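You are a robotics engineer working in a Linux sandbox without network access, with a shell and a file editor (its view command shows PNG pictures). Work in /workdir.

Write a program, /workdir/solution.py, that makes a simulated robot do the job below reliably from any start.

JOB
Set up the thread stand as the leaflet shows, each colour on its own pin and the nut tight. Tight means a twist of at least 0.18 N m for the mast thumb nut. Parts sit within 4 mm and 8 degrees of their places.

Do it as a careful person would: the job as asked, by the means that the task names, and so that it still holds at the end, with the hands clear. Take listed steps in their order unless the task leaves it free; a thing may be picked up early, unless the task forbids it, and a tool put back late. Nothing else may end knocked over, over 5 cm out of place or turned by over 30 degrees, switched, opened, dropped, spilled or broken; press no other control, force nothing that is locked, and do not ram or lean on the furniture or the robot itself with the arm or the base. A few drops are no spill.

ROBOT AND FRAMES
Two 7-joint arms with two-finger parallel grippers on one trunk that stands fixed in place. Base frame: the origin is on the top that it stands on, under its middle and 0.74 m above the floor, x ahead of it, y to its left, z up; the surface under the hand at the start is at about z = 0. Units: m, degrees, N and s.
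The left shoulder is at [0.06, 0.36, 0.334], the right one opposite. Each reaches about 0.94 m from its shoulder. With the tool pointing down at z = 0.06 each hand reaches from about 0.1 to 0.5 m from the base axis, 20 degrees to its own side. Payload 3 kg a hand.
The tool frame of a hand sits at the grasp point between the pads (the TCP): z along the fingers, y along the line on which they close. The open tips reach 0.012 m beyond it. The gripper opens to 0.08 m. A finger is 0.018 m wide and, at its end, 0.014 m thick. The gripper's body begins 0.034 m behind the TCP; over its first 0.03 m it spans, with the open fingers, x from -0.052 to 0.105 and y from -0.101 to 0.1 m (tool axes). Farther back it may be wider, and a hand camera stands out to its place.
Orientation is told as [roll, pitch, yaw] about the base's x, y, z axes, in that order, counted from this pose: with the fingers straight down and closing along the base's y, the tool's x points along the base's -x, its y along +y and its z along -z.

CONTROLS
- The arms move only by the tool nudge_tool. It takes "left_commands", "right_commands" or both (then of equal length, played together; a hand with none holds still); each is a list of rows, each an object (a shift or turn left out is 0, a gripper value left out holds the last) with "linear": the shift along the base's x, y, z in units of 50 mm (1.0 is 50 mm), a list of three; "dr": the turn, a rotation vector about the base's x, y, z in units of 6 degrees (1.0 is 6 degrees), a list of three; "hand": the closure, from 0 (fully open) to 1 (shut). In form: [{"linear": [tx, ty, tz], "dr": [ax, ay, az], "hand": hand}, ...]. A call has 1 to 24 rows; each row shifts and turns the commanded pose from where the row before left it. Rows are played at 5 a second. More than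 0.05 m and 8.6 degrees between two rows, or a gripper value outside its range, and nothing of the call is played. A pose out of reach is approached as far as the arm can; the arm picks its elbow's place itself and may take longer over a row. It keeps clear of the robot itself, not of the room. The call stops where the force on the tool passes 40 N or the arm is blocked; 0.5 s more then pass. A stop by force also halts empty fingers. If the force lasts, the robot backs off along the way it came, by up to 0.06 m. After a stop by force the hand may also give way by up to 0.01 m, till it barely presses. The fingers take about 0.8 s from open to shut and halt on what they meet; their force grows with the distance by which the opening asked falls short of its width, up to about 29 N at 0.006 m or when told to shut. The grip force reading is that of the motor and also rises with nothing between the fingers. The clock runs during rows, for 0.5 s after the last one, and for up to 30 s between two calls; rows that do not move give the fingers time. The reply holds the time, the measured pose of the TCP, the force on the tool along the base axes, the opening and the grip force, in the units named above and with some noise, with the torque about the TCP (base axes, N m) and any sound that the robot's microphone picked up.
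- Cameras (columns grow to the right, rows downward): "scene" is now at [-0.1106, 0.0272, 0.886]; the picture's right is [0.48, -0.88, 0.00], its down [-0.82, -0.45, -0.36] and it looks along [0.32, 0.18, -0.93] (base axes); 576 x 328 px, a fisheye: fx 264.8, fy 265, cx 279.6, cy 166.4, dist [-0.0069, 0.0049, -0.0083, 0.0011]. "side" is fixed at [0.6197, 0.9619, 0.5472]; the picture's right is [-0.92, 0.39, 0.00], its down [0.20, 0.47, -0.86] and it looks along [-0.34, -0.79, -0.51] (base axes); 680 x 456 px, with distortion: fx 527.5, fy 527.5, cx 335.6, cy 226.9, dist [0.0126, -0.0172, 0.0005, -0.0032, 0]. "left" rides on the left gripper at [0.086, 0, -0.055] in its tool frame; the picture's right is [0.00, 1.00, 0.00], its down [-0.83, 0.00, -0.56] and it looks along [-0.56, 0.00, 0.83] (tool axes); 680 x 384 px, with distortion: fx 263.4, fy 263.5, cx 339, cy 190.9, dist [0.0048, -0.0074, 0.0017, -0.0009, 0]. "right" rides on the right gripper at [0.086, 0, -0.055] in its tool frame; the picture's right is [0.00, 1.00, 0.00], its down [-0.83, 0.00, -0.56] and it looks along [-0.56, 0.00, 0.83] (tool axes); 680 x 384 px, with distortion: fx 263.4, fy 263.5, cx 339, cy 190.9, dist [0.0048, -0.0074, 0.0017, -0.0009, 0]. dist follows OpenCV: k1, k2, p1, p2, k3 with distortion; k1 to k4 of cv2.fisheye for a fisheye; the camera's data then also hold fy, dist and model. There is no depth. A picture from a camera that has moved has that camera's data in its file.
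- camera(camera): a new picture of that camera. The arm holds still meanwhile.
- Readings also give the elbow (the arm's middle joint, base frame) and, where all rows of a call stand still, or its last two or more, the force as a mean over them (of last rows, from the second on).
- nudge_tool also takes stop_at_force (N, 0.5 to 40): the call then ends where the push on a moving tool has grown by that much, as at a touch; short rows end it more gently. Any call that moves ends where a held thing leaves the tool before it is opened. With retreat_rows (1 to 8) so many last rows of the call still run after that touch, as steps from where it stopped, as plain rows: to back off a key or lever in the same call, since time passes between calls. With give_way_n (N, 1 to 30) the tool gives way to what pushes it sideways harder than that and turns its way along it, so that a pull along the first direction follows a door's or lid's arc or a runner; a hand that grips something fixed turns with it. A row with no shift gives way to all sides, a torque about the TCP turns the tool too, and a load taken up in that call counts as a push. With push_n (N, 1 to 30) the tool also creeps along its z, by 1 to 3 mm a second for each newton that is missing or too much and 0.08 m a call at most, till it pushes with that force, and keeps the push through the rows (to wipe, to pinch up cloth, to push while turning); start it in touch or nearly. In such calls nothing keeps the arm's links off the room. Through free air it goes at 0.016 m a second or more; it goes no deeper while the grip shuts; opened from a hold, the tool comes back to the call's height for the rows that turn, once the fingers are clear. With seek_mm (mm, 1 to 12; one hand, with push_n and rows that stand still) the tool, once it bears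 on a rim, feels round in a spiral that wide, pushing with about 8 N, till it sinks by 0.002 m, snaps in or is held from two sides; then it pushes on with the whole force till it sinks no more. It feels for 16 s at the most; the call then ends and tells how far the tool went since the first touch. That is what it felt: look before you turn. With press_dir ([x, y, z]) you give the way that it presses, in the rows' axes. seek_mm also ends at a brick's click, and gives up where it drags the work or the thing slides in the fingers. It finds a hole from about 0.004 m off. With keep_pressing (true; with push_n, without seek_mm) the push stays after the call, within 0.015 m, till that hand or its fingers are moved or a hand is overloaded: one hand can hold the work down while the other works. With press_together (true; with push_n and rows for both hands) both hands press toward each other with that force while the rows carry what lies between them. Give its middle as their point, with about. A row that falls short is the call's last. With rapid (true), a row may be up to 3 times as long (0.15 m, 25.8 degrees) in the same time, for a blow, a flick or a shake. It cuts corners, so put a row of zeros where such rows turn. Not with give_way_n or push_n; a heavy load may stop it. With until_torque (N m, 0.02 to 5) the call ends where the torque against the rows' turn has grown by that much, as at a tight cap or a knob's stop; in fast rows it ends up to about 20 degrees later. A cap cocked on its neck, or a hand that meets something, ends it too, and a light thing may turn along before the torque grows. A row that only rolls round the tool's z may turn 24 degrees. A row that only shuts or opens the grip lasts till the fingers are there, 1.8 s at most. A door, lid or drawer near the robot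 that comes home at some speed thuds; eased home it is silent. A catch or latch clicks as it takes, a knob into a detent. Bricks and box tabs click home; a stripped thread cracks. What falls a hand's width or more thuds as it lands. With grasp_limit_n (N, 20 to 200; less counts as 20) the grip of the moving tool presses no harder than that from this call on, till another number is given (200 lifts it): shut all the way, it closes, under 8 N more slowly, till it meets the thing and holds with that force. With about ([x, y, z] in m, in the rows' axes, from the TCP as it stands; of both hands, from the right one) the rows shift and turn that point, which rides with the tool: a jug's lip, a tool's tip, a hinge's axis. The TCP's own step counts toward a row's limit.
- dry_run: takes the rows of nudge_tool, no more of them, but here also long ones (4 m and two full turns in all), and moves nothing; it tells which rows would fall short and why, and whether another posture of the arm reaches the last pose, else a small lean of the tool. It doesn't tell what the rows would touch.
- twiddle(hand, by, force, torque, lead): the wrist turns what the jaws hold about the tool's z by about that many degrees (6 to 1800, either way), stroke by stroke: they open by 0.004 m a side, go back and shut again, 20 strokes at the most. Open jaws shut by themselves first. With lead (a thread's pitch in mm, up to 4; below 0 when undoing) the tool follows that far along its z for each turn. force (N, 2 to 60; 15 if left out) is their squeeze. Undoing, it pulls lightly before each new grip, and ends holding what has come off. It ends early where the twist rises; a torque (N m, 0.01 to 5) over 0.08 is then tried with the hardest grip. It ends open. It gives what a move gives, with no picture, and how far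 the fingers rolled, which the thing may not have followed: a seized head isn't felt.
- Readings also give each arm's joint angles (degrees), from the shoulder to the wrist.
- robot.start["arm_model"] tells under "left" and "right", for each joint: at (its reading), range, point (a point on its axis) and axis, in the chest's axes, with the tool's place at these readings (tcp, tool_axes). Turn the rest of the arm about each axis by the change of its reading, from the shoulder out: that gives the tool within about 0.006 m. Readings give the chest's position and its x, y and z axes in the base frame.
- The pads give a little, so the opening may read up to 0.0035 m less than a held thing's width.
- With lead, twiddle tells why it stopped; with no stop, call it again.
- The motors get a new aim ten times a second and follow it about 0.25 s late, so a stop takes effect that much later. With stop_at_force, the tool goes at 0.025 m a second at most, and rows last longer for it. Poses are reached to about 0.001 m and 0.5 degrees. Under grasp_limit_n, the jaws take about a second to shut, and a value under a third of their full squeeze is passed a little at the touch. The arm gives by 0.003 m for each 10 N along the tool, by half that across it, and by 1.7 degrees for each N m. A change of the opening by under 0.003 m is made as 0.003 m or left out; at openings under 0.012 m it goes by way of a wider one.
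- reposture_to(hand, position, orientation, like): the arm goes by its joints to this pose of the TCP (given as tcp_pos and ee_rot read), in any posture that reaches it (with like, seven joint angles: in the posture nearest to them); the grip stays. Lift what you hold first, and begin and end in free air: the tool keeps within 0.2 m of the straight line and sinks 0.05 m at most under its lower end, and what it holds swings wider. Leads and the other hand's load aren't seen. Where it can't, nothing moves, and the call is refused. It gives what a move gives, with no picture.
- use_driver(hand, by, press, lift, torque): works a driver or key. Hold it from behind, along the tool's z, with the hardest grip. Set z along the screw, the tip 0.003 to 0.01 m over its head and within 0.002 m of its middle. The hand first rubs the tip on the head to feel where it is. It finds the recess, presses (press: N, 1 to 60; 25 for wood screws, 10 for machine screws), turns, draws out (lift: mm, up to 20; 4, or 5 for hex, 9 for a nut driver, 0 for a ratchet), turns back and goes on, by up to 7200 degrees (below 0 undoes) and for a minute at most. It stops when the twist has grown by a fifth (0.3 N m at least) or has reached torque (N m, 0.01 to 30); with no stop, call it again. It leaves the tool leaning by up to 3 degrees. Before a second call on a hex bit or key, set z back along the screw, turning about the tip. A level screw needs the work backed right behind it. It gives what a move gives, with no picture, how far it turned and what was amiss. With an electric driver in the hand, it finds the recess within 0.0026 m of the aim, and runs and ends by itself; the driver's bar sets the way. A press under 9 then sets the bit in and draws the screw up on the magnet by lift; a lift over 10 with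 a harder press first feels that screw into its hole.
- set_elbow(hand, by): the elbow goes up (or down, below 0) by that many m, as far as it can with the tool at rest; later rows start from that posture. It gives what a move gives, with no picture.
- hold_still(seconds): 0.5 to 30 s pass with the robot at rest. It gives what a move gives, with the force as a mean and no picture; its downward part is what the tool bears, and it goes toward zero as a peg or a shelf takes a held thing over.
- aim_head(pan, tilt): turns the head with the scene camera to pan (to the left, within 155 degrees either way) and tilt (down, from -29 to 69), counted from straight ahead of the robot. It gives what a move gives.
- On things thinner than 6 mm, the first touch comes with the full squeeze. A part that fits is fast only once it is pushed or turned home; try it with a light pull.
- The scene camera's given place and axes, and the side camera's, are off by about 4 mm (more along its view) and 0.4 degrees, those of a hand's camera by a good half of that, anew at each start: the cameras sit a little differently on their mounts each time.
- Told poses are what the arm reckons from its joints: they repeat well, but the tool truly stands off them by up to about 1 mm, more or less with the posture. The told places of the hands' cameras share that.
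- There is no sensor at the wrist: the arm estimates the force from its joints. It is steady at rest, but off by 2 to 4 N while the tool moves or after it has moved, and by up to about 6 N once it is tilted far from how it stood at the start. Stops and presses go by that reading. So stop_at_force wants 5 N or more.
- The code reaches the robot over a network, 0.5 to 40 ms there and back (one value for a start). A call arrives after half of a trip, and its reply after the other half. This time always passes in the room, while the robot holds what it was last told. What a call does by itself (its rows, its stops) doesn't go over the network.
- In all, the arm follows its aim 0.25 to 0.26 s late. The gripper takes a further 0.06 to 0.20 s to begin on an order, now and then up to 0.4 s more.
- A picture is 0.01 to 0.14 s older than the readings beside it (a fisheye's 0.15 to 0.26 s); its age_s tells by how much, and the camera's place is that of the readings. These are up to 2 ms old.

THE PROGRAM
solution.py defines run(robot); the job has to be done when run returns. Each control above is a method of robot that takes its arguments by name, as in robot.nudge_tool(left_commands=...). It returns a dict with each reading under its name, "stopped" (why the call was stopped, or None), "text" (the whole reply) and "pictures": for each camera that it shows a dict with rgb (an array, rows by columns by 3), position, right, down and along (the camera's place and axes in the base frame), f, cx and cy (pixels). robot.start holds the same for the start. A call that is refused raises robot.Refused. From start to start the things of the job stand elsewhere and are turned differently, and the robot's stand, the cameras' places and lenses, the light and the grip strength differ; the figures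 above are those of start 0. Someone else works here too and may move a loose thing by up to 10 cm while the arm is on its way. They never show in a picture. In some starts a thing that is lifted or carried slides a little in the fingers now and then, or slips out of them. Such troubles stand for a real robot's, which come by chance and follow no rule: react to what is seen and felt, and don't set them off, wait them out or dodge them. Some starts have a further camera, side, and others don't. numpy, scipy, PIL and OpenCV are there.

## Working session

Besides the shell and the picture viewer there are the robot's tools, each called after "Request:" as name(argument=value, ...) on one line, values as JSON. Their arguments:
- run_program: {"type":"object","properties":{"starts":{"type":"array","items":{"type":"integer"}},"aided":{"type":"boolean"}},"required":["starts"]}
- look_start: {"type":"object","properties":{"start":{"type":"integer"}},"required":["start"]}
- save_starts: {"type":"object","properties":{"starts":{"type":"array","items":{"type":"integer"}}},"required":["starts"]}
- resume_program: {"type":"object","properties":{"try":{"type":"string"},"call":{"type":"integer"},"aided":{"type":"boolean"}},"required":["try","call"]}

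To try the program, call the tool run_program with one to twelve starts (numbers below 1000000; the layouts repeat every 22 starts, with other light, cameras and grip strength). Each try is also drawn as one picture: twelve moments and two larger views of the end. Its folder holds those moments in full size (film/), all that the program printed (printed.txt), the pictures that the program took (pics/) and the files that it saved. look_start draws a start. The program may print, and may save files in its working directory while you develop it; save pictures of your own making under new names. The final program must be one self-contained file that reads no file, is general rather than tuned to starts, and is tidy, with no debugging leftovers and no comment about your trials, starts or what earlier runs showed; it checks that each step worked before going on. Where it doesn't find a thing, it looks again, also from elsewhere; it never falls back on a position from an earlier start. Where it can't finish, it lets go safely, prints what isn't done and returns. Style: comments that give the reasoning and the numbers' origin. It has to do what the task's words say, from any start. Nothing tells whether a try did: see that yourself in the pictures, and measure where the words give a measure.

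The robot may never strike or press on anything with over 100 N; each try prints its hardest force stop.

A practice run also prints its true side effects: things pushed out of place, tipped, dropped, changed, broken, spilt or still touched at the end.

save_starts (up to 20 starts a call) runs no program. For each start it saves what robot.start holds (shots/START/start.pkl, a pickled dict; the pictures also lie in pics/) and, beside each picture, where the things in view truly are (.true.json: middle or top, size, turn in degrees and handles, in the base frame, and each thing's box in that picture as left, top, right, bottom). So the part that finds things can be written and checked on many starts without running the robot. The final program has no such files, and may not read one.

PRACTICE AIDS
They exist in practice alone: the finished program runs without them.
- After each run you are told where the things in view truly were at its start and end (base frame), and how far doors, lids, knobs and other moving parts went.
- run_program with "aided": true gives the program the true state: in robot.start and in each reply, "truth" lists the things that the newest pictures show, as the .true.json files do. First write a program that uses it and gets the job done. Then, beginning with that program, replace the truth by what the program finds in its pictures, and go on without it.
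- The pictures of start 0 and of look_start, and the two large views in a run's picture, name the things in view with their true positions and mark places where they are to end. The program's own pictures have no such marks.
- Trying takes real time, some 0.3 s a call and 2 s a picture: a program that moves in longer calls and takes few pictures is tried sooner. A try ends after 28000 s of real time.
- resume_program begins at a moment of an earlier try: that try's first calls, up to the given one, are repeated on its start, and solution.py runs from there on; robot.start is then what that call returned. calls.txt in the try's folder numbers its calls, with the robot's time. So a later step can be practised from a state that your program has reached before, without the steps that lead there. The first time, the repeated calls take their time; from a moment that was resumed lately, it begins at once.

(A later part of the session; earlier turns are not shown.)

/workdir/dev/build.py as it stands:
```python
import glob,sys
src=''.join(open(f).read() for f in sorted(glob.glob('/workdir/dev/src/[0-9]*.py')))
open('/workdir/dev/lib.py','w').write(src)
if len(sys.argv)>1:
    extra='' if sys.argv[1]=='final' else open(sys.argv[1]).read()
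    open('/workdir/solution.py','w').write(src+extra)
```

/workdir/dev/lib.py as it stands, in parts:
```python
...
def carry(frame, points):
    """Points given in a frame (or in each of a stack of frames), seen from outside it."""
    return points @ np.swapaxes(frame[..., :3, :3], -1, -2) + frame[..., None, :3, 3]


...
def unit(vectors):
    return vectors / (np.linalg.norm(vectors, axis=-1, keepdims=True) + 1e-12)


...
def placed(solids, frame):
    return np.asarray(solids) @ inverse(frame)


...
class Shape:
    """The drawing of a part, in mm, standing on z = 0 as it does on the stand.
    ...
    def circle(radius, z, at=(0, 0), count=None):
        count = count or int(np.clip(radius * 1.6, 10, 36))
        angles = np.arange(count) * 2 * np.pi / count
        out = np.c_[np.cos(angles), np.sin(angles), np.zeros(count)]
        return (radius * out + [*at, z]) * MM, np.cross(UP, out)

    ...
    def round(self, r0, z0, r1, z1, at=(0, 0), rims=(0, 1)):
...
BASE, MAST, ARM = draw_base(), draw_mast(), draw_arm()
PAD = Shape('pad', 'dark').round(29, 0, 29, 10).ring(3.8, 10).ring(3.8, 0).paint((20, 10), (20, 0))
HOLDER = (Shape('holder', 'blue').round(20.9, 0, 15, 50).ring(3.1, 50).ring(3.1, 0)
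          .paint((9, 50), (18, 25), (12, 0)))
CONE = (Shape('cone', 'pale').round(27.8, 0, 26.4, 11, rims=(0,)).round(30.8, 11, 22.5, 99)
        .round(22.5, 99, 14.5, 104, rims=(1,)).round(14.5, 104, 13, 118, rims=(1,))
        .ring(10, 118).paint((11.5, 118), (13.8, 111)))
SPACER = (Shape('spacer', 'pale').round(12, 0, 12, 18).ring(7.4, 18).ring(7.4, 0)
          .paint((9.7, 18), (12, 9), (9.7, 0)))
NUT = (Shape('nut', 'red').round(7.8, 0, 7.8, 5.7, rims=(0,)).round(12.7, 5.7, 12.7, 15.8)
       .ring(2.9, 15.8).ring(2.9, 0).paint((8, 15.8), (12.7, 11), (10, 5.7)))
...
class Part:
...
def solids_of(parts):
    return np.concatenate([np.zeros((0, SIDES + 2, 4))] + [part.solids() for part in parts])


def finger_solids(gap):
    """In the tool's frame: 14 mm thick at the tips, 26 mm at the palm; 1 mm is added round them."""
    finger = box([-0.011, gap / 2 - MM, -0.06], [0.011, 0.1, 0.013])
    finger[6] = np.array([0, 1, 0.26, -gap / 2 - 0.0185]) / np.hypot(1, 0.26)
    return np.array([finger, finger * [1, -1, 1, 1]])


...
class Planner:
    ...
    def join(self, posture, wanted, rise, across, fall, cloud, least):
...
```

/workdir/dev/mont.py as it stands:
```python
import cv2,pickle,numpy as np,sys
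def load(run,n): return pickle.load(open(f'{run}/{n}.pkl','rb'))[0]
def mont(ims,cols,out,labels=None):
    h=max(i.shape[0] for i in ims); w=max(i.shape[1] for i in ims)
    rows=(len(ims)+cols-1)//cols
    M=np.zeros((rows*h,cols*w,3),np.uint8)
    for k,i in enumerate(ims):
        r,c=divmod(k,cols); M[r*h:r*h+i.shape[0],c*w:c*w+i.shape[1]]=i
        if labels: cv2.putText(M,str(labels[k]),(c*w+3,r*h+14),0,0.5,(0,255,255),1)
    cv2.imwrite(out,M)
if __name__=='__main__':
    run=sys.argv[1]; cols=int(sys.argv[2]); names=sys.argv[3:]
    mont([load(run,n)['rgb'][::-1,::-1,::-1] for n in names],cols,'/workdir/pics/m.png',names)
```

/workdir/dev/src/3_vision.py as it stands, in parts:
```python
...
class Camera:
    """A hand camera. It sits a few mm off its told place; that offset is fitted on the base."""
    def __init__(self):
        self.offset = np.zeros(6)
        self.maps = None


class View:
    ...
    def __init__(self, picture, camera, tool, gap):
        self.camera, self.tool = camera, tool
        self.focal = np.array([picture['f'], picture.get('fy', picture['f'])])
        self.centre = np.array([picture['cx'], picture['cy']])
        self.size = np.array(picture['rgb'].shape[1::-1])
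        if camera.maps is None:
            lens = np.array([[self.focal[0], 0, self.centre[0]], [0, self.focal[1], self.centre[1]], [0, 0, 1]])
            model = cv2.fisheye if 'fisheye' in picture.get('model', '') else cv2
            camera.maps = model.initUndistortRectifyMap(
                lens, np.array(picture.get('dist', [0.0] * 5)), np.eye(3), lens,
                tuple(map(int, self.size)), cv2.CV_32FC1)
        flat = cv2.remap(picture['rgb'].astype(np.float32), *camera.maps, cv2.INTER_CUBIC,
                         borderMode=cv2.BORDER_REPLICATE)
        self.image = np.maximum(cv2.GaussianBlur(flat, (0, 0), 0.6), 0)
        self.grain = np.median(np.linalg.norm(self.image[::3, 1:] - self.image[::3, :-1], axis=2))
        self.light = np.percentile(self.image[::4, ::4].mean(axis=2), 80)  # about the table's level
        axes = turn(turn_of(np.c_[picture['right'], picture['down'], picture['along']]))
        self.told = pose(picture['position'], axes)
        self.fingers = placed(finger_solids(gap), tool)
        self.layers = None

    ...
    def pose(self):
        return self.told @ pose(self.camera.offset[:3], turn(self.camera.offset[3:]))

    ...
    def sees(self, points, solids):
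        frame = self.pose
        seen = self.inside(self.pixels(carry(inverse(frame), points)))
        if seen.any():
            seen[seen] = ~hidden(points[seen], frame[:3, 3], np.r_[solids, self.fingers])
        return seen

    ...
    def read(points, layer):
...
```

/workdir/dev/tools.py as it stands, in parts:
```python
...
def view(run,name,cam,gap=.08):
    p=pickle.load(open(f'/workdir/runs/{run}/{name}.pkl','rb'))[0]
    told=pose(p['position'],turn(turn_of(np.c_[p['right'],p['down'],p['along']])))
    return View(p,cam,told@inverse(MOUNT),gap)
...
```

```bash
cd /workdir && cat dev/src/5_arm.py dev/src/6_room.py dev/src/7_grips.py
```

```text
# ---------------------------------------------------------------------- arms

# Balls that wrap the links: (joint that carries it, x, y, z from the shoulder, radius), with all
# joints at 0 and so the arm straight up. They follow the arm's published outline.
LINK_BALLS = np.array([
    (0, 0, 0, -.17, .06), (0, 0, -.02, -.09, .06), (0, 0, -.07, 0, .06), (1, 0, .07, 0, .06),
    (1, 0, 0, 0, .06), (1, 0, .025, .08, .06), (1, 0, 0, .15, .06), (2, 0, 0, .21, .058),
    (2, .035, .015, .265, .06), (2, .0825, .055, .316, .058), (3, .0825, -.055, .316, .058),
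    (3, .0825, 0, .316, .058), (3, .035, -.015, .37, .06), (3, 0, 0, .42, .058),
    (4, 0, 0, .47, .058), (4, 0, .045, .52, .052), (4, 0, .08, .58, .04), (4, 0, .085, .64, .042),
    (4, 0, .075, .70, .056), (5, 0, .01, .70, .055), (5, -.045, 0, .70, .052),
    (5, -.088, 0, .665, .05), (5, -.088, 0, .715, .05)])
# The same for the flange and, roughly, the hand: (x, y, z, radius) in the tool's frame.
HAND_BALLS = np.array([
    (0, 0, -.135, .047), (0, .06, -.125, .034), (0, -.066, -.067, .04), (0, -.022, -.067, .04),
    (0, .022, -.067, .04), (0, .066, -.067, .04), (.086, 0, -.062, .022), (.055, 0, -.08, .015),
    (-.03, 0, -.065, .028), (0, -.045, -.01, .022), (0, .045, -.01, .022)])
RADII = np.r_[LINK_BALLS[:, 4], HAND_BALLS[:, 3]]
TRUNK, MOVING, WRIST = slice(0, 8), slice(2, None), slice(17, None)  # of these balls
LINKS = slice(7, len(LINK_BALLS) + 2)  # the hand itself is checked by the finer model below


def shell(low, high, spacing):
    """Points on a box: close together on the side of the fingers, wider apart on the others."""
    def grid(gap):
        lines = [np.linspace(a, b, int(np.ceil((b - a) / gap)) + 1) for a, b in zip(low, high)]
        return np.stack(np.meshgrid(*lines), axis=-1).reshape(-1, 3)

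    fine, coarse = grid(spacing), grid(1.5 * spacing)
    walls = (coarse[:, :2] == low[:2]).any(axis=1) | (coarse[:, :2] == high[:2]).any(axis=1)
    return np.r_[fine[fine[:, 2] == high[2]], coarse[walls & (coarse[:, 2] < high[2])]]


# Palm, rear block, camera and its strut; the points are too close for a pin to pass between.
BODY = np.r_[shell((-.03, -.101, -.1), (.03, .101, -.034), .007),
             shell((-.052, -.025, -.09), (-.032, .025, -.04), .009),
             shell((.068, -.017, -.085), (.105, .017, -.038), .009),
             shell((.035, -.007, -.095), (.068, .007, -.06), .009)]


def hand_points(gap):
    finger = np.array([(x, gap / 2 + share * (0.0171 - 0.26 * z), z) for x in (-.0095, 0, .0095)
                       for share in (0, 0.5, 1) for z in np.linspace(-0.034, 0.012, 7)])
    return np.r_[finger, finger * [1, -1, 1], BODY]


class Arm:
    """The kinematics of an arm. Postures are arrays (n, 7), with the same signs for both arms."""

    def __init__(self, model, chest):
        points, axes = carry(chest, np.array(model['point'])), unit(np.array(model['axis'])) @ chest[:3, :3].T
        self.set_axes(points, axes)
        links = self.links(-np.radians([model['at']]))[0]
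        axes = np.einsum('jab,jb->ja', links[:, :3, :3], axes)
        self.signs = np.where(axes[:, 2] < -0.9, -1, 1)  # one arm counts its rolling joints the other way
        self.set_axes(carry(links, points[:, None])[:, 0], axes * self.signs[:, None])
        self.limits = np.sort(np.radians(model['range']) * self.signs[:, None], axis=1).T
        tool = pose(model['tcp'], turn(turn_of(np.array(model['tool_axes']).T)))
        self.tool = links[-1] @ chest @ tool
        self.shoulder = np.r_[self.points[0, :2], self.points[1, 2]]
        self.carriers = np.r_[LINK_BALLS[:, 0], np.full(len(HAND_BALLS), 6)].astype(int)
        self.centres = np.r_[LINK_BALLS[:, 1:4] + self.shoulder, carry(self.tool, HAND_BALLS[:, :3])]

    def set_axes(self, points, axes):
        self.points, self.axes = points, axes
        self.screws = np.zeros((7, 4, 4))
        self.screws[:, :3, :3] = np.cross(np.eye(3), axes[:, None])
        self.screws[:, :3, 3] = np.cross(points, axes)

    def links(self, postures):
        angles = postures[..., None, None]
        links = np.eye(4) + np.sin(angles) * self.screws + (1 - np.cos(angles)) * (self.screws @ self.screws)
        for joint in range(1, 7):
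            links[:, joint] = links[:, joint - 1] @ links[:, joint]
        return links

    def balls(self, postures):
        return carry(self.links(postures)[:, self.carriers], self.centres[:, None])[:, :, 0]

    def solve(self, postures, goals, rounds=2, damping=1e-5):
        """Move to the goals by the least joint motion, as the robot's own controller does.

        Returns the postures and whether each got there with 3 degrees to spare at every joint.
        """
        for left in range(rounds, -1, -1):
            links = self.links(postures)
            tools = links[:, -1] @ self.tool
            error = np.c_[goals[..., :3, 3] - tools[:, :3, 3],
                          turn_of(goals[..., :3, :3] @ tools[:, :3, :3].swapaxes(1, 2))]
            if left == 0:
                spare = np.minimum(postures - self.limits[0], self.limits[1] - postures).min(axis=1)
                return postures, (np.linalg.norm(error, axis=1) < 2 * MM) & (spare > 3 * DEG)
            axes = np.einsum('njab,jb->nja', links[..., :3, :3], self.axes)
            levers = tools[:, None, :3, 3] - carry(links, self.points[:, None])[:, :, 0]
            effect = np.concatenate([np.cross(axes, levers), axes], axis=2)
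            step = (effect @ np.linalg.solve(effect.swapaxes(1, 2) @ effect + damping * np.eye(6), error[..., None]))[..., 0]
            step /= np.maximum(1, abs(step).max(axis=1, keepdims=True) / 0.5)
            postures = np.clip(postures + step, *self.limits)

    def postures_for(self, goals):
        """Postures that reach the goals, with the elbow up or swung aside, and the goal of each."""
        wrists = goals[:, :3, 3] - 0.2 * goals[:, :3, 2] - self.shoulder
        bearing, far = np.arctan2(wrists[:, 1], wrists[:, 0]), np.hypot(wrists[:, 0], wrists[:, 1])
        seeds = []
        for swing in np.array([0, -35, 35, -70, 70]) * DEG:
            seed = np.tile(np.radians([0, 0, 0, 0, 0, 60, 0.0]), (len(goals), 1))
            seed[:, 0], seed[:, 1], seed[:, 2], seed[:, 3] = bearing - swing, 2 * far - 0.7, swing, 3.3 - 2.4 * far
            seed = np.clip(seed, *self.limits)
            swung = (self.links(seed)[:, -1] @ self.tool)[:, :3, :3].swapaxes(1, 2) @ goals[:, :3, :3]
            roll = np.arctan2(swung[:, 1, 0] - swung[:, 0, 1], swung[:, 0, 0] + swung[:, 1, 1])
            middle = self.limits[:, 6].mean()
            seed[:, 6] = (roll - middle + np.pi) % (2 * np.pi) - np.pi + middle
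            seeds.append(np.clip(seed, *self.limits))
        which = np.tile(np.arange(len(goals)), len(seeds))
        postures, reached = self.solve(np.concatenate(seeds), goals[which], rounds=16, damping=1e-3)
        return postures[reached], which[reached]

    def strain(self, postures):
        """A cost: an elbow swung aside, a joint near its end, a stretched arm."""
        spare = np.minimum(postures - self.limits[0], self.limits[1] - postures)
        return (0.5 * postures[:, 2] ** 2 + 0.3 * postures[:, 4] ** 2 + ramp(spare, 20 * DEG, 0).sum(axis=1)
                + 2 * ramp(postures[:, 3], 75 * DEG, 35 * DEG))


# ----------------------------------------------------------------- workplace

FAR = 3.0
TABLE_TOP = box([-FAR, -FAR, -1], [FAR, FAR, 0])
# Until the mast has been found, all of this space counts as taken: up to the mast's top on the
# table, the leaflet and the wall behind it, the shelf overhead, and the racking on the right.
UNSEEN = np.array([box([0.2, -FAR, 0], [FAR, FAR, 0.23]), box([0, -FAR, 0], [FAR, FAR, 0.13]),
                   box([0.6, -FAR, 0], [FAR, FAR, 0.26]), box([0.7, -FAR, 0], [FAR, FAR, FAR]),
                   box([0.28, -FAR, 0.665], [FAR, FAR, FAR]), box([-FAR, -FAR, 0], [0.37, -0.66, FAR])])
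# The workplace's furniture, measured from the foot of the mast's rest, which is built into it.
BOARD = (-0.275, 0.033, -0.078, 0.17)
BOARD_TOP = 8 * MM
FURNITURE = np.array([
    box([-0.10, -0.30, 0], [0.18, -0.098, 0.092]),  # the bin, with its round front corner
    box([-0.13, -0.30, 0], [0, -0.128, 0.092]),
    frustum(0.031, 0, 0.031, 0.092, (-0.10, -0.128)),
    box([-0.08, -0.26, 0], [0.12, -0.14, 0.13]),  # the cloth in it
    box([-0.29, -0.29, 0], [-0.138, -0.108, 0.058]),  # the tray of rags
    placed(box([-0.003, 0.08, -0.1], [0.3, 0.53, 0.325]), pose([0.06, 0, 0], about_y(30 * DEG))),  # the leaflet
    box([0.25, -FAR, 0], [FAR, FAR, FAR]),  # the wall
    box([-0.15, -FAR, 0.665], [FAR, FAR, FAR])])  # the shelf

SNUG, ROOMY = 2.5 * MM, 20 * MM  # the least room for the hand: going straight up or down, and across
OWN_BODY = 22 * MM  # the controller won't go nearer than about this to the robot itself


def room_left(points, solids, radii=0.0):
    """For each set of points (n, m, 3), its distance from the solids, up to 0.05 m."""
    result = np.full(len(points), 0.05)
    for index, cloud in enumerate(points):
        middle = (cloud.min(axis=0) + cloud.max(axis=0)) / 2
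        size = np.sqrt(((cloud - middle) ** 2).sum(axis=1).max()) + np.max(radii) + 0.05
        near = solids[plane_distances(middle[None], solids)[0].max(axis=1) < size]
        if len(near):
            planes = near.swapaxes(0, 1).reshape(-1, 4).astype(np.float32)
            gaps = (planes[:, :3] @ cloud.T.astype(np.float32) + planes[:, 3:]).reshape(SIDES + 2, len(near), -1)
            result[index] = min(0.05, (gaps.max(axis=0).min(axis=0) - radii).min())
    return result


def ball_gaps(balls, radii, others, other_radii):
    apart = np.linalg.norm(balls[:, :, None] - others[:, None], axis=-1)
    return (apart - radii[:, None] - other_radii).min(axis=(1, 2))


class World:
    """What stands where, and what room that leaves the arms."""

    def __init__(self, start):
        chest = pose(start['chest position'], np.array(start['chest axes']).T)
        self.arms = {hand: Arm(start['arm_model'][hand], chest) for hand in HANDS}
        self.parts, self.rest = [], None
        self.furniture, self.floors = UNSEEN, TABLE_TOP[None]
        # The robot's still parts: the post of its head, which leans back, and the arms' feet.
        post = pose([-0.03, 0, 0.05], about_y(-9 * DEG))
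        self.body = [frustum(0.05, 0, 0.05, 0.09, (-0.03, 0)), placed(frustum(0.025, 0, 0.025, 0.95), post),
                     box([-0.16, -0.07, 0.03], [-0.03, 0.07, 0.09]), box([-0.25, -0.08, 0.82], [-0.06, 0.08, 1])]
        for arm in self.arms.values():
            foot = pose([*arm.shoulder[:2], 0])
            self.body += [placed(frustum(0.078, 0, 0.06, 0.14), foot),
                          placed(box([-0.155, -0.095, 0], [-0.02, 0.095, 0.07]), foot)]
        self.body = np.array(self.body)

    def furnish(self, mast):
        foot = pose([*mast.pose[:2, 3], 0])
        self.rest = Part(RACK, shifted(foot, UP * BOARD_TOP))
        racking = box([-FAR, -FAR, 0], [foot[0, 3] - 0.12, min(-0.66, foot[1, 3] - 0.30), FAR])
        self.furniture = np.r_[placed(FURNITURE, foot), self.rest.solids(), [racking]]
        board = box([BOARD[0], BOARD[2], -1], [BOARD[1], BOARD[3], BOARD_TOP])
        self.floors = np.array([TABLE_TOP, placed(board, foot)])

    def obstacles(self, without=None):
        return np.r_[self.furniture, solids_of([part for part in self.parts if part is not without])]

    def arm_room(self, hand, postures, idle, solids):
        """The room to spare round the links; idle is the other arm's posture."""
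        arm, other = self.arms[hand], self.arms[other_hand(hand)]
        balls = arm.balls(postures)
        own = np.minimum.reduce([
            ball_gaps(balls[:, WRIST], RADII[WRIST], balls[:, TRUNK], RADII[TRUNK]),
            ball_gaps(balls[:, MOVING], RADII[MOVING], other.balls(idle[None]), RADII),
            room_left(balls[:, LINKS.start:], self.body, RADII[LINKS.start:])])
        return np.minimum(own - OWN_BODY, room_left(balls[:, LINKS], np.r_[solids, self.floors], RADII[LINKS]) - 5 * MM)


def other_hand(hand):
    return HANDS[hand == 'left']


# --------------------------------------------------------------------- paths

def leg(start, end, long_way=False):
    """Poses along a straight move, a row's length apart. It turns about the vertical the short or
    the long way round, so that what the hand holds stays upright and the wrist stays in its range."""
    swing = end[:3, :3] @ start[:3, :3].T
    twist = np.arctan2(swing[1, 0] - swing[0, 1], swing[0, 0] + swing[1, 1])
    twist -= 2 * np.pi * np.sign(twist) * long_way
    untwisted = pose(end[:3, 3], about_z(-twist) @ end[:3, :3])
    lean = np.linalg.norm(turn_of(untwisted[:3, :3] @ start[:3, :3].T))
    count = int(np.ceil(max(distance(start, end) / 0.03, np.hypot(twist, lean) / (8 * DEG), 1)))
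    poses = np.array([between(start, untwisted, share) for share in np.arange(1, count + 1) / count])
    poses[:, :3, :3] = turn(np.outer(np.arange(1, count + 1) / count * twist, UP)) @ poses[:, :3, :3]
    return poses


def at_height(frame, z):
    return shifted(frame, UP * (z - frame[2, 3]))


class Planner:
    """Plans for one hand while the other arm stands still."""

    def __init__(self, world, hand, idle, without=None):
        self.world, self.hand, self.idle = world, hand, idle
        self.arm, self.solids = world.arms[hand], world.obstacles(without)

    def room(self, postures):
        return self.world.arm_room(self.hand, postures, self.idle, self.solids)

    def stance(self, tools, costs, rises):
        """The cheapest of some tool poses that the arm can hold, from there straight up by a rise.

        Returns the cost, the pose's index and the posture at the top, or None.
        """
        tools, rises = np.array(tools), np.broadcast_to(rises, len(tools))
        postures, which = self.arm.postures_for(tools)
        if len(which) == 0:
            return None
        cost, room = np.array(costs)[which] + self.arm.strain(postures), self.room(postures)
        for share in (0.25, 0.5, 0.75, 1):
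            keep = np.argsort(np.where(room > 0, cost, np.inf))[:min(40, (room > 0).sum())]
            if len(keep) == 0:
                return None
            which, cost, goals = which[keep], cost[keep], tools[which[keep]].copy()
            goals[:, 2, 3] += share * rises[which]
            postures, reached = self.arm.solve(postures[keep], goals, rounds=3)
            room = np.where(reached, np.minimum(room[keep], self.room(postures)), -1)
        cost = np.where(room > 0, cost + 2 * ramp(room, 0.02, 0), np.inf)
        best = cost.argmin()
        return (cost[best], which[best], postures[best]) if room[best] > 0 else None

    def follow(self, posture, poses, least=0.0):
        """The posture after the tool has gone through the poses, or None if the arm can't follow."""
        postures = [posture[None]]
        for goal in poses:
            after, reached = self.arm.solve(postures[-1], goal, rounds=3)
            if not reached[0] and len(postures) > 2 or abs(after - postures[-1]).max() > 25 * DEG:
                return None
            postures.append(after)
        if len(poses) and self.room(np.concatenate(postures[1:])).min() < least:
            return None
        return postures[-1][0]

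    def swing(self, posture, wanted, tool):
        """Postures, 20 degrees apart at most, that take the elbow over while the tool stays put."""
        steps = []
        for _ in range(10):
            gap = abs(wanted - posture).max()
            if gap < 6 * DEG:
                return steps
            after, reached = self.arm.solve((posture + (wanted - posture) * min(1, 20 * DEG / gap))[None], tool, rounds=4)
            if not reached[0] or self.room(after)[0] < 0 or abs(after[0] - posture).max() < 2 * DEG:
                return None
            posture = after[0]
            steps.append(posture)
        return None

    def route(self, posture, start, goal, wanted, cloud):
        """A way up, across and down to the goal that ends near the wanted posture.

        cloud holds the points of the hand and its load. The result is a list of
        steps, each either an array of poses or a list of postures; None if there is no way.
        """
        least = min(0.0, self.room(posture[None])[0] - 2 * MM)
        snug = min(SNUG, room_left(carry(start[None], cloud), self.solids)[0] - MM)
        level = max(start[2, 3], goal[2, 3])
        front = self.arm.shoulder[:2] + 0.42 * unit(goal[:2, 3] + start[:2, 3] - 2 * self.arm.shoulder[:2])
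        for detour in (None, front, np.array([0.36, 0.0])):
            for height in np.r_[level, np.arange(level + 0.03, 0.47, 0.03)]:
                high, over = at_height(start, height), at_height(goal, height)
                rise, fall = leg(start, high), leg(over, goal)
                if room_left(carry(np.r_[rise, fall], cloud), self.solids).min() < snug:
                    continue
                for long_way in (False, True):
                    across = leg(high, over, long_way)
                    if detour is not None:
                        half = across[len(across) // 2].copy()
                        half[:2, 3] = detour
                        across = np.r_[leg(high, half), leg(half, over)]
                    steps = self.join(posture, wanted, rise, across, fall, cloud, least)
                    if steps:
                        return steps
        return None

    def join(self, posture, wanted, rise, across, fall, cloud, least):
        # The wrist rolls against the tool's turn: that rules out one way round at once.
        path = np.r_[rise[-1:], across]
        twist = turn_of(path[1:, :3, :3] @ path[:-1, :3, :3].swapaxes(1, 2))[:, 2].sum()
        change = wanted - posture
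        if abs(change[0] + change[2] - change[6] - twist) > np.pi:
            return None
        if room_left(carry(path, cloud), np.r_[self.solids, self.world.floors]).min() < ROOMY:
            return None
        risen = self.follow(posture, rise, least)
        over = self.follow(wanted, np.r_[fall[-2::-1], across[-1:]])
        if risen is None or over is None:
            return None
        arrived = self.follow(risen, across, least)
        swing = None if arrived is None else self.swing(arrived, over, across[-1])
        if swing is not None:
            return [rise, across, swing, fall]
        ready = self.follow(over, path[-2::-1])
        swing = None if ready is None else self.swing(risen, ready, rise[-1])
        return None if swing is None else [rise, swing, across, fall]


# ----------------------------------------------------------- grips and seats

# Where the fingers take a part: (height of the TCP on its axis, width there, cost), in mm.
# Deep grips come first, since they leave room for a part to slide.
GRIPS = {PAD: [(14, 58, 0)], HOLDER: [(37, 36, 0), (46, 34, 1.5)],
         CONE: [(92, 49, 0), (117, 29, 1), (70, 54, 1.5)], MAST: [(191, 10, 0), (150, 14, 1)],
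         ARM: [(8, 20, 0), (12, 20, 1)], SPACER: [(14.5, 24, 0)], NUT: [(15.5, 25.4, 0)]}
LYING_GRIPS = {HOLDER: [(28, 38, 0)], SPACER: [(9, 24, 0)], NUT: [(10.5, 25.4, 0)]}
SPINS = {MAST: 4, ARM: 2}  # a square part is taken across its flats; a round one from any side
LEANS = (0, 15, -15, 30, -30, 45, -45, 60, -60, 75, -75, 90, -90, 110, -110, 135, -135)
LOOK_HEIGHT = 0.165  # the fingertips clear every cone on the table from here up


class Seat:
    """Where a part belongs, in the frame of what carries it (mm).

    entry is the height over the seat at which the part meets its pin or hole,
    lead how far it has to go on to be surely threaded, and drop how far it may
    slide by itself if the hand can't follow. play is the miss that still enters.
    """

    def __init__(self, name, shape, carrier, place, entry, lead, drop, play, degrees=0):
        self.name, self.shape, self.carrier, self.part = name, shape, carrier, None
        self.local = pose(np.array(place) * MM, about_z(degrees * DEG))
        self.entry, self.lead, self.drop, self.play = np.array([entry, lead, drop, play]) * MM


def leaflet():
    """The seats in the leaflet's steps. Seen from the FRONT label, the cones are black and white
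    in front and green and khaki behind; the lower arm serves black and khaki."""
    pins = {'black': (-1, 1), 'white': (-1, -1), 'green': (1, 1), 'khaki': (1, -1)}
    pins = {colour: np.array(side) * PIN_PITCH for colour, side in pins.items()}
    on_pad = PLATE_TOP + 10
    return [
        [Seat(f'pad for {colour}', PAD, BASE, [*pin, PLATE_TOP], PIN_TOP - PLATE_TOP, 7, 48, 2.5)
         for colour, pin in pins.items()],
        [Seat(f'holder for {colour}', HOLDER, BASE, [*pin, on_pad], PIN_TOP - on_pad, 7, 12, 1.8)
         for colour, pin in pins.items()],
        [Seat('mast', MAST, BASE, [0, 0, PLATE_TOP], 46 - PLATE_TOP, 8, 0, 2.5, degrees=45)],
        [Seat(colour, CONE, BASE, [*pin, on_pad], PIN_TOP - on_pad, 40, 0, 5) for colour, pin in pins.items()],
        [Seat('lower guide arm', ARM, MAST, [0, 0, 176], 44, 24, 12, 2.5, degrees=90)],
        [Seat('spacer', SPACER, MAST, [0, 0, 182], 38, 24, 6, 2.5)],
        [Seat('upper guide arm', ARM, MAST, [0, 0, 200], 20, 18, 0, 2.5)],
        [Seat('nut', NUT, MAST, [0, 0, 206], 14, 5, 0, 1.1)]]


def spins(shape):
    count = SPINS.get(shape, 24)
    return [pose(axes=about_z(2 * np.pi * index / count)) for index in range(count)]


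def grips(part):
    """(cost, tool pose in the part's frame, width) for each grip, before any spin about its axis."""
    upright = tilt(part.pose) < 40 * DEG
    table = GRIPS[part.shape] if upright else LYING_GRIPS.get(part.shape, GRIPS[part.shape])
    return sorted(((cost + abs(lean - (0 if upright else 45 * np.sign(lean))) / 15,
                    pose(UP * height * MM, about_y(lean * DEG) @ TOOL_DOWN), width * MM)
                   for height, width, cost in table for lean in LEANS if abs(lean) <= 60 or not upright),
                  key=lambda grip: grip[0])


def any_grips(part):
    """Grips on a small part however it lies; the jaws turn it square as they shut."""
    middle = inverse(part.pose) @ pose(part.middle)
    return [(abs(lean) / 15, middle @ pose(axes=about_y(lean * DEG) @ TOOL_DOWN), 0.03) for lean in LEANS[:7]]


def opening(width):
    return min(0.08, width + 0.018)


def usable(tool):
    """The fingers point downward, and close about level."""
    return tool[2, 2] < -np.cos(65 * DEG) and abs(tool[2, 1]) < np.sin(22 * DEG)


def hand_options(world, tools, gap, solids, rise_by=0.0, floor=0.0):
    """Those tool poses that leave the hand room, down to them from straight above.

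    A pose is raised as far as the table asks, and by up to rise_by for other
    things. Returns the poses and a cost for each.
    """
    cloud, options, costs = hand_points(gap), [], []
    for tool in filter(usable, tools):
        points = carry(tool, cloud)
        lift = max(0, 2 * MM - min(room_left(points[None], world.floors)[0], points[:, 2].min() - floor))
        if lift > 5 * MM + rise_by:
            continue
        for extra in np.arange(lift, max(lift, rise_by) + MM / 2, 3 * MM):
            room = room_left((points + UP * extra)[None], solids)[0]
            if room > SNUG + (2 * MM if extra + 3 * MM <= rise_by else 0):
                room = min(room, room_left(points + UP * (extra + np.array([0.015, 0.04, 0.08]))[:, None, None], solids).min())
                if room > SNUG:
                    options.append(shifted(tool, UP * extra))
                    costs.append(3 * ramp(room, 9 * MM, SNUG) + lift / (3 * MM) + extra / (30 * MM))
                break
    return options, costs


def pick_options(world, part, hold, width, spin_about=None):
    frame = part.pose if spin_about is None else spin_about
    tools = [frame @ spin @ inverse(frame) @ part.pose @ hold for spin in spins(part.shape)]
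    floor = lowest(part) - (7 * MM if part.shape is ARM else 0)  # the guide arms lie on slats
    return hand_options(world, tools, opening(width), world.obstacles(), floor=max(floor, 0))


def place_options(world, part, goals, hold, width, drop):
    """Tool poses that put the part, held so, at one of the goal poses."""
    tools, costs = [], []
    for goal in goals:
        found = hand_options(world, [goal @ hold], opening(width), world.obstacles(part), rise_by=drop)
        tools, costs = tools + found[0], costs + found[1]
    return tools, costs
```

```bash
cd /workdir && cat dev/blind1.py && cat dev/tools.py && cat dev/t2.py && cat solution.py && cat truth.py && ls runs
```

```text
import numpy as np, cv2, pickle
from scipy.spatial.transform import Rotation as Rot
R0=np.diag([-1.,1,-1])
def ori(yaw=0,pitch=0,roll=0): return Rot.from_euler('xyz',[roll,pitch,yaw],degrees=True).as_matrix()@R0
class H:
    def __init__(s,robot): s.r=robot; s.last=robot.start; s.n=0
    def pose(s,h):
        return np.array(s.last[h+'_tcp_pos']), Rot.from_euler('xyz',s.last[h+'_ee_rot'],degrees=True).as_matrix()@R0
    def go(s,h,p=None,R=None,hand=None,step=0.04,still=0,**kw):
        p0,Rr=s.pose(h)
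        d=np.zeros(3) if p is None else np.array(p)-p0
        rv=np.zeros(3) if R is None else Rot.from_matrix(R@Rr.T).as_rotvec(degrees=True)
        n=max(1,int(np.ceil(max(np.linalg.norm(d)/step,np.linalg.norm(rv)/8))))
        row={'linear':list(d/n/0.05),'dr':list(rv/n/6)}
        if hand is not None: row['hand']=hand
        rows=[row]*n+[{}]*still
        for i in range(0,len(rows),24):
            s.last=s.r.nudge_tool(**{h+'_commands':rows[i:i+24]},**kw)
            if s.last['stopped']: print('STOP',s.last['stopped']); break
        return s.last
    def look(s,c,name=None):
        s.cam=s.r.camera(camera=c)
        p=s.cam['pictures'][c]
        if name: pickle.dump((p,s.cam.get('truth')),open(name+'.pkl','wb'))
        return p
    def say(s,h,tag=''):
        l=s.last
        print(tag,l['time_s'],l[h+'_tcp_pos'],l[h+'_ee_rot'],'F',l[h+'_ft_force'],'T',l[h+'_wrist_torque'],'gap',l[h+'_finger_gap'],l[h+'_grasp_force'],l['stopped'])
def rotm(v):
    t=np.linalg.norm(v)
    if t<1e-12: return np.eye(3)
    k=v/t;K=np.array([[0,-k[2],k[1]],[k[2],0,-k[0]],[-k[1],k[0],0]]);return np.eye(3)+np.sin(t)*K+(1-np.cos(t))*K@K
class Kin:
    def __init__(s,st,h):
        m=st['arm_model'][h];c=np.array(st['chest position'])
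        s.q0=np.radians(m['at']);s.P=np.array(m['point'])+c;s.A=np.array(m['axis']);s.A/=np.linalg.norm(s.A,axis=1)[:,None]
        s.tcp=np.array(m['tcp'])+c;s.R=np.array(m['tool_axes']).T;s.lim=np.radians(m['range'])
    def fk(s,q):
        R=np.eye(3);t=np.zeros(3);P=[];A=[]
        for i in range(7):
            P.append(R@s.P[i]+t);A.append(R@s.A[i]);r=rotm(s.A[i]*(q[i]-s.q0[i]));t=t+R@(s.P[i]-r@s.P[i]);R=R@r
        return R@s.tcp+t,R@s.R,np.array(P),np.array(A)
    def track(s,q,p,R,n=40,W=np.ones(7),k=0,rest=None):
        p0,Ra,_,_=s.fk(q);rv=Rot.from_matrix(R@Ra.T).as_rotvec()
        for f in np.r_[np.linspace(0,1,n+1)[1:],1,1]:
            x,Rx,P,A=s.fk(q);J=np.r_[np.cross(A,x-P).T,A.T]
            e=np.r_[p0+f*(p-p0)-x,Rot.from_matrix(rotm(rv*f)@Ra@Rx.T).as_rotvec()]
            Ji=W[:,None]*J.T@np.linalg.inv(J*W@J.T+1e-6*np.eye(6));q=q+Ji@e
        return q
def run(robot):
    h=H(robot); K=Kin(robot.start,'right')
    def rp(a,q):
        t=h.last['time_s'];p,R,_,_=K.fk(q)
        h.last=robot.reposture_to(hand=a,position=list(p),orientation=list(Rot.from_matrix(R@R0).as_euler('xyz',degrees=True)),like=list(np.degrees(q)))
        print('RP',np.degrees(q).round(1),round(h.last['time_s']-t,1),h.last[a+'_joint angles'],h.last['stopped'])
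    h.go('left',[0.35,0.5,0.25],ori())
    h.go('right',[0.38,-0.1,0.28],ori())
    for seed in([70,-20,-30,140,0,60,30],[-10,-20,50,140,0,60,30],[40,-20,0,140,0,60,40]):
        rp('right',K.track(np.radians(seed),np.array([0.38,-0.1,0.28]),ori()))
    b=np.array([0.3492,0.1536,0]);Rb=Rot.from_euler('z',1.43,degrees=True).as_matrix()
    pin=lambda sx,sy:b+Rb@[sx*.058,sy*.058,0]
    Z=lambda p,z:[p[0],p[1],z]
    def grip(a,c): h.go(a,hand=c,still=5) if 0 else setattr(h,'last',robot.nudge_tool(**{a+'_commands':[{'hand':c},{},{}]}))
    def pick(a,p,z,yaw,top,name,op=0,up=None):
        h.go(a,Z(p,top),ori(yaw),hand=op); h.go(a,Z(p,z+0.04),ori(yaw),still=1); h.look(a,name+'_pre')
        h.go(a,Z(p,z),ori(yaw),stop_at_force=8); h.say(a,name+' down'); grip(a,1); h.say(a,name+' grip')
        h.go(a,Z(p,up or top),ori(yaw),step=.02,still=1); h.say(a,name+' up'); h.look(a,name+'_held')
    def put(a,p,z0,z1,yaw,top,name,op=0,f=8):
        h.go(a,Z(p,top),ori(yaw)); h.go(a,Z(p,z0),ori(yaw),still=1); h.go(a,Z(p,z0),ori(yaw),still=1); h.say(a,name+' over'); h.look(a,name+'_over')
        h.go(a,Z(p,z1),ori(yaw),step=.004,stop_at_force=f); h.say(a,name+' in'); h.look(a,name+'_in')
        grip(a,op); h.say(a,name+' open'); print([l for l in h.last['text'].split('\n') if 'sound' in l or 'heard' in l])
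        h.go(a,Z(h.pose(a)[0],top),ori(yaw),still=1); h.look(a,name+'_after')
    r='right'
    pick(r,[.2539,-.0999],.0205,0,.15,'pad1'); put(r,pin(-1,-1),.107,.062,0,.15,'pad1')
    pick(r,[.3411,-.0121],.0205,0,.15,'pad2'); put(r,pin(-1,1),.107,.062,90,.16,'pad2')
    pick(r,[.421,-.0102],.046,90,.16,'hol1'); put(r,pin(-1,-1),.135,.058,0,.16,'hol1',.4)
    pick(r,[.4161,-.0902],.046,0,.16,'hol2'); put(r,pin(-1,1),.135,.058,90,.16,'hol2',.4)
    h.go(r,[.35,0,.27],ori()); pick(r,[.4842,-.1454],.198,0,.27,'mast',.5,.30); put(r,b,.245,.198,46.4,.30,'mast',.5,12)
    h.go(r,[.35,-.25,.28],ori())
    l='left'
    pick(l,[.252,.338],.105,90,.2,'con1'); put(l,pin(-1,1),.2,.10,-43.6,.2,'con1')
    h.go(l,[.33,.3,.2],ori()); h.go(l,[.33,.5,.2],ori())
    pick(l,[.321,.522],.0215,-4,.15,'arm1',.55,.27); put(l,b+[-.001,0,0],.245,.2,46.4-90,.27,'arm1',.55)
    h.go(l,[.35,.5,.27],ori())
    pick(r,[.318,-.121],.022,0,.15,'spa',.4,.27); put(r,b,.252,.204,46.4,.27,'spa',.4)
    h.go(r,[.35,-.25,.28],ori())
    pick(l,[.324,.572],.0215,-4,.15,'arm2',.55,.27); put(l,b+[-.001,0,0],.245,.212,46.4,.27,'arm2',.55)
    h.go(l,[.35,.5,.27],ori())
    pick(r,[.306,-.2232],.0215,90,.15,'nut',.4,.27)
    h.go(r,Z(b,.27),ori(46.4)); h.go(r,Z(b,.255),ori(46.4),still=1); h.look(r,'nut_over')
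    h.go(r,Z(b,.235),ori(46.4),step=.003,stop_at_force=6); h.say(r,'nut on'); h.look(r,'nut_in')
    for i in range(4):
        h.last=robot.twiddle(hand=r,by=1800,lead=1.0,torque=0.25); h.say(r,'tw'); print([l for l in h.last['text'].split('\n') if not l.startswith(('left','right_','chest','head','time'))])
    h.go(r,Z(b,.28),hand=0.3,still=1); h.look(r,'end')
import pickle,sys,time
sys.path.insert(0,'/workdir/dev');sys.path.insert(0,'/workdir')
from lib import *
from mont import mont
np.set_printoptions(precision=1,suppress=True,linewidth=170)
MOUNT=pose([.086,0,-.055],turn(turn_of(np.c_[[0,1,0],[-.83,0,-.56],[-.56,0,.83]])))
def view(run,name,cam,gap=.08):
    p=pickle.load(open(f'/workdir/runs/{run}/{name}.pkl','rb'))[0]
    told=pose(p['position'],turn(turn_of(np.c_[p['right'],p['down'],p['along']])))
    return View(p,cam,told@inverse(MOUNT),gap)
def P(shape,x,y,z=0,yaw=0): return Part(shape,pose(np.array([x,y,z])*MM,about_z(yaw*DEG)))
def desc(p): return f"{p.shape.name} {(p.pose[:3,3]*1e3)} tilt {tilt(p.pose)/DEG:.1f} yaw {heading(p.pose)/DEG:.1f}"
def overlay(v,parts,others=(),size=330,crop=True):
    uvs=[];cols=[]
    for p in parts:
        pts,n,off,cl,sh=matches(p,v,2,in_the_way(p,v,list(others)+list(parts)))
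        if len(pts): uvs.append(v.pixels(carry(inverse(v.pose),pts)));cols+= [(0,255,0) if c>.5 and abs(o)<.8 else (0,0,255) for o,c in zip(off,cl)]
    uv=np.concatenate(uvs) if uvs else np.zeros((0,2))
    if crop and len(uv):
        c=(uv.min(0)+uv.max(0))/2; sc=size/((uv.max(0)-uv.min(0)).max()*1.15+10); sz=(size,size)
    else: c=np.array([340,192]);sc=1;sz=(680,384)
    A=np.array([[-sc,0,sz[0]/2+sc*c[0]],[0,-sc,sz[1]/2+sc*c[1]]])
    im=cv2.warpAffine(np.clip(v.image,0,255).astype(np.uint8)[...,::-1].copy(),A,sz,flags=cv2.INTER_CUBIC)
    for a,col in zip(uv@A[:,:2].T+A[:,2],cols): cv2.circle(im,tuple(np.round(a*16).astype(int)),16 if crop else 8,col,-1,cv2.LINE_AA,4)
    return im
def save(ims,cols,labels=None): mont(ims,cols,'/workdir/pics/m.png',labels)
from tools import *
from truth import truth
import glob
runs=sorted(r.split('/')[-1] for r in glob.glob('/workdir/runs/00[67]_start*'))
sel=[int(a) for a in sys.argv[1:]]
KEY={BASE:'base',CONE:'overlock',HOLDER:'holder',PAD:'pad',ARM:'guide',MAST:'mast'}
for run in runs:
    s=int(run[-2:])
    if sel and s not in sel: continue
    T=truth(s%22);C={'L':Camera(),'R':Camera()}
    V={h+str(i):view(run,h+str(i),C[h]) for h in 'LR' for i in range(5)}
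    top=[V[n] for n in('L1','R1','L2','R2','L0','R0')]
    t=time.time();bs=search(BASE,1,top,[]);line=f'{s} base {[int(b.score*100) for b in bs]} {time.time()-t:.0f}s'
    b=bs[0]
    for h in'LR': fit(Part(BASE,b.pose),[V[h+str(i)] for i in range(5)],[],LEVEL,reaches=(8,6,4,3,2,2),camera=C[h])
    parts=[b]
    for sh,n in((CONE,4),(HOLDER,4),(ARM,2),(PAD,4),(MAST,1),(NUT,1),(SPACER,1)):
        t=time.time();f=search(sh,n,top,parts)
        if sh is NUT:
            g=search(sh,n,top,parts,fallen=True);f=sorted(f+g,key=lambda p:-p.score)
        tr=[np.array(x['centre']) for x in T if sh in KEY and KEY[sh] in x['name']]
        line+=f' | {sh.name[:4]}'
        for i,p in enumerate(f):
            e=min([np.linalg.norm(p.middle-x) for x in tr],default=0)*1e3
            line+=(' /' if i==n else ' ')+f'{p.score*100:.0f}'+(f'(e{e:.0f})' if e>3 else '')+(f'(t{tilt(p.pose)/DEG:.0f})' if tilt(p.pose)>5*DEG else '')
        if len(f)<n: line+=' MISSING'
        line+=f' {time.time()-t:.0f}s';parts+=f[:n]
    print(line,flush=True)
    pickle.dump([(p.shape.name,p.pose) for p in parts],open(f'/tmp/lay{s%22}.pkl','wb'))
import numpy as np, cv2, pickle
from scipy.spatial.transform import Rotation as Rot
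R0=np.diag([-1.,1,-1])
def ori(yaw=0,pitch=0,roll=0): return Rot.from_euler('xyz',[roll,pitch,yaw],degrees=True).as_matrix()@R0
class H:
    def __init__(s,robot): s.r=robot; s.last=robot.start; s.n=0
    def pose(s,h):
        return np.array(s.last[h+'_tcp_pos']), Rot.from_euler('xyz',s.last[h+'_ee_rot'],degrees=True).as_matrix()@R0
    def go(s,h,p=None,R=None,hand=None,step=0.04,still=0,**kw):
        p0,Rr=s.pose(h)
        d=np.zeros(3) if p is None else np.array(p)-p0
        rv=np.zeros(3) if R is None else Rot.from_matrix(R@Rr.T).as_rotvec(degrees=True)
        n=max(1,int(np.ceil(max(np.linalg.norm(d)/step,np.linalg.norm(rv)/8))))
        row={'linear':list(d/n/0.05),'dr':list(rv/n/6)}
        if hand is not None: row['hand']=hand
        rows=[row]*n+[{}]*still
        for i in range(0,len(rows),24):
            s.last=s.r.nudge_tool(**{h+'_commands':rows[i:i+24]},**kw)
            if s.last['stopped']: print('STOP',s.last['stopped']); break
        return s.last
    def look(s,c,name=None):
        s.cam=s.r.camera(camera=c)
        p=s.cam['pictures'][c]
        if name: pickle.dump((p,s.cam.get('truth')),open(name+'.pkl','wb'))
        return p
    def say(s,h,tag=''):
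        l=s.last
        print(tag,l['time_s'],l[h+'_tcp_pos'],l[h+'_ee_rot'],'F',l[h+'_ft_force'],'T',l[h+'_wrist_torque'],'gap',l[h+'_finger_gap'],l[h+'_grasp_force'],l['stopped'])
def extra(l): return [x for x in l['text'].split('\n') if not x.startswith(('left','right','chest','head','time','stops so'))]
def run(robot):
    h=H(robot); r='right'
    h.last=robot.nudge_tool(right_commands=[{'dr':[0,0,1]}]*15); h.say(r,'back')
    h.last=robot.nudge_tool(right_commands=[{'dr':[0,0,-.3]}]*2+[{}]*3); h.say(r,'free')
    h.last=robot.nudge_tool(right_commands=[{'hand':1},{},{}]); h.say(r,'grip'); h.look(r,'g')
    for i in range(24):
        h.last=robot.nudge_tool(right_commands=[{'dr':[0,0,-.25]}]*(2 if i<12 else 6)+[{}]*2); l=h.last
        print(i,l['right_ee_rot'][2],l['right_wrist_torque'][2],l['right_finger_gap'],extra(l))
        if i%6==5: h.look(r,f'g{i}')
import json,glob
def truth(s):
    seen={}
    for f in glob.glob(f'/workdir/shots/{s}/pics/*.true.json'):
        for t in json.load(open(f))['things']:
            seen[(t['name'],tuple(t['centre']))]=t
    return sorted(seen.values(),key=lambda t:t['name'])
if __name__=='__main__':
    import pickle
    for s in range(24):
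        d=pickle.load(open(f'/workdir/shots/{s}/start.pkl','rb'))
        print('==',s,d['left_tcp_pos'],d['right_tcp_pos'],d['arm_model']['left']['point'][0],d['chest position'],list(d['pictures']))
        last=None;line=''
        for t in truth(s):
            if t['name']!=last:
                line+=' | '+t['name'].split()[-1]; last=t['name']
            c=t['centre']; line+=f" ({c[0]*1000:.0f},{c[1]*1000:.0f}"+(f",{t['yaw']:.0f}d" if t['name'].split()[-1] in('base','arm','mast') else '')+')'
        print(line)
003_start0
004_start0
005_start0
006_start22
006_start23
006_start24
006_start25
006_start26
006_start27
006_start28
006_start29
006_start30
006_start31
006_start32
007_start33
007_start34
007_start35
007_start36
007_start37
007_start38
007_start39
007_start40
007_start41
007_start42
007_start43
008_start40
009_start0
010_start0
011_start0
012_start0
013_start0
```

View /workdir/start0/pics/000_scene.png

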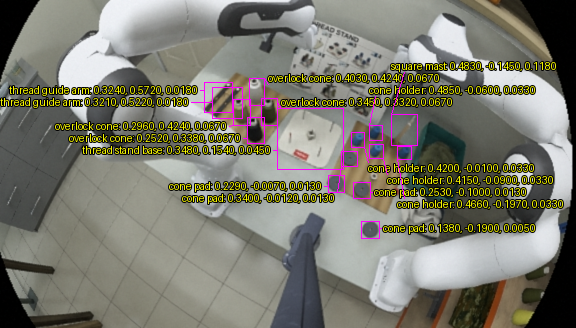

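View /workdir/start0/pics/000_side.png

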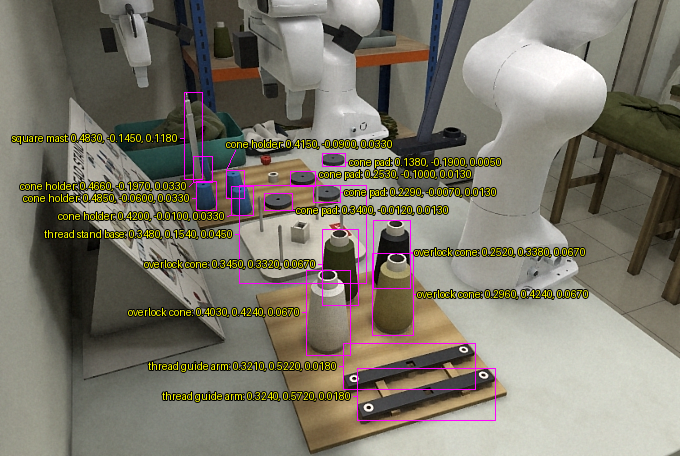

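```bash
cd /workdir && python3 - <<'E'
import re
p='dev/src/3_vision.py';s=open(p).read()
s=s.replace('''        self.maps = None

''','''        self.maps, self.gains = None, None

''',1)
s=s.replace('''        self.image = np.maximum(cv2.GaussianBlur(flat, (0, 0), 0.6), 0)
''','''        if camera.gains is None:  # the first picture is mostly grey table: that gives the colour cast
            colours = flat[::4, ::4].reshape(-1, 3)
            low, high = np.percentile(colours.sum(axis=1), (50, 90))
            grey = np.median(colours[(colours.sum(axis=1) >= low) & (colours.sum(axis=1) <= high)], axis=0)
            camera.gains = grey.mean() / grey
        self.image = np.maximum(cv2.GaussianBlur(flat, (0, 0), 0.6), 0) * camera.gains
''')
s=s.replace("self.fingers = placed(finger_solids(gap), tool)","self.screens = placed(finger_solids(gap), tool)  # what rides with the camera and blocks its view")
s=s.replace("np.r_[solids, self.fingers]","np.r_[solids, self.screens]")
open(p,'w').write(s)
E
python3 dev/build.py; cat > dev/t7.py <<'E'
from tools import *
import glob
runs=sorted(r.split('/')[-1] for r in glob.glob('/workdir/runs/00[67]_start*'))
SH={s.name:s for s in (BASE,MAST,ARM,PAD,HOLDER,CONE,SPACER,NUT)}
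for run in runs:
    s=int(run[-2:]);cam=Camera()
    V=[view(run,'L'+str(i),cam) for i in (1,0,2,3,4,5,6)]
    parts=[Part(SH[n],p) for n,p in pickle.load(open(f'/tmp/lay{s%22}.pkl','rb'))]
    out=[]
    for c in [p for p in parts if p.shape is CONE]:
        sp=carry(c.pose,np.concatenate([Shape.circle(31.2-(z-11)*8.3/88,z,count=24)[0] for z in (35,55,75)]))
        nr=unit((sp-c.pose[:3,3])*[1,1,0])
        per=[]
        for v in V:
            ok=v.sees(sp,solids_of(parts))&((unit(v.pose[:3,3]-sp)*nr).sum(1)>.3)
            if ok.sum()>5: per.append(np.median(v.colours(sp[ok]),axis=0)/v.light)
        per=np.array(per);m=np.median(per,axis=0);out.append((m.mean(),per.mean(1).min(),per.mean(1).max(),m[2]/m[1]))
    print(s,(cam.gains*100).round(),' | '.join('%.2f (%.2f-%.2f) b/g %.2f'%o for o in sorted(out)))
E
cd dev && OMP_NUM_THREADS=1 python3 t7.py; ls /tmp/lay*.pkl | wc -l
```

```text
22 [ 97.  99. 105.] 0.10 (0.09-0.10) b/g 0.92 | 0.18 (0.16-0.20) b/g 0.52 | 0.34 (0.30-0.53) b/g 0.60 | 0.55 (0.52-0.79) b/g 0.91
23 [ 97.  97. 107.] 0.11 (0.09-0.12) b/g 0.93 | 0.18 (0.17-0.20) b/g 0.51 | 0.36 (0.36-0.36) b/g 0.63 | 0.79 (0.68-0.79) b/g 0.94
24 [ 98.  98. 104.] 0.10 (0.09-0.11) b/g 0.97 | 0.19 (0.16-0.26) b/g 0.51 | 0.36 (0.36-0.36) b/g 0.59 | 0.78 (0.69-0.81) b/g 0.94
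25 [ 98.  98. 105.] 0.10 (0.08-0.11) b/g 0.97 | 0.18 (0.16-0.20) b/g 0.46 | 0.39 (0.39-0.40) b/g 0.59 | 0.83 (0.73-0.85) b/g 0.96
26 [ 92.  98. 112.] 0.06 (0.06-0.08) b/g 0.82 | 0.16 (0.15-0.17) b/g 0.44 | 0.35 (0.35-0.36) b/g 0.60 | 0.58 (0.57-0.67) b/g 0.91
22
numpy/_core/fromnumeric.py:3860: RuntimeWarning: Mean of empty slice.
  return _methods._mean(a, axis=axis, dtype=dtype,
numpy/_core/_methods.py:144: RuntimeWarning: invalid value encountered in scalar divide
  ret = ret.dtype.type(ret / rcount)
Traceback (most recent call last):
  File "/workdir/dev/t7.py", line 17, in <module>
    per=np.array(per);m=np.median(per,axis=0);out.append((m.mean(),per.mean(1).min(),per.mean(1).max(),m[2]/m[1]))
                                                                   ~~~~~~~~^^^
numpy.exceptions.AxisError: axis 1 is out of bounds for array of dimension 1
```

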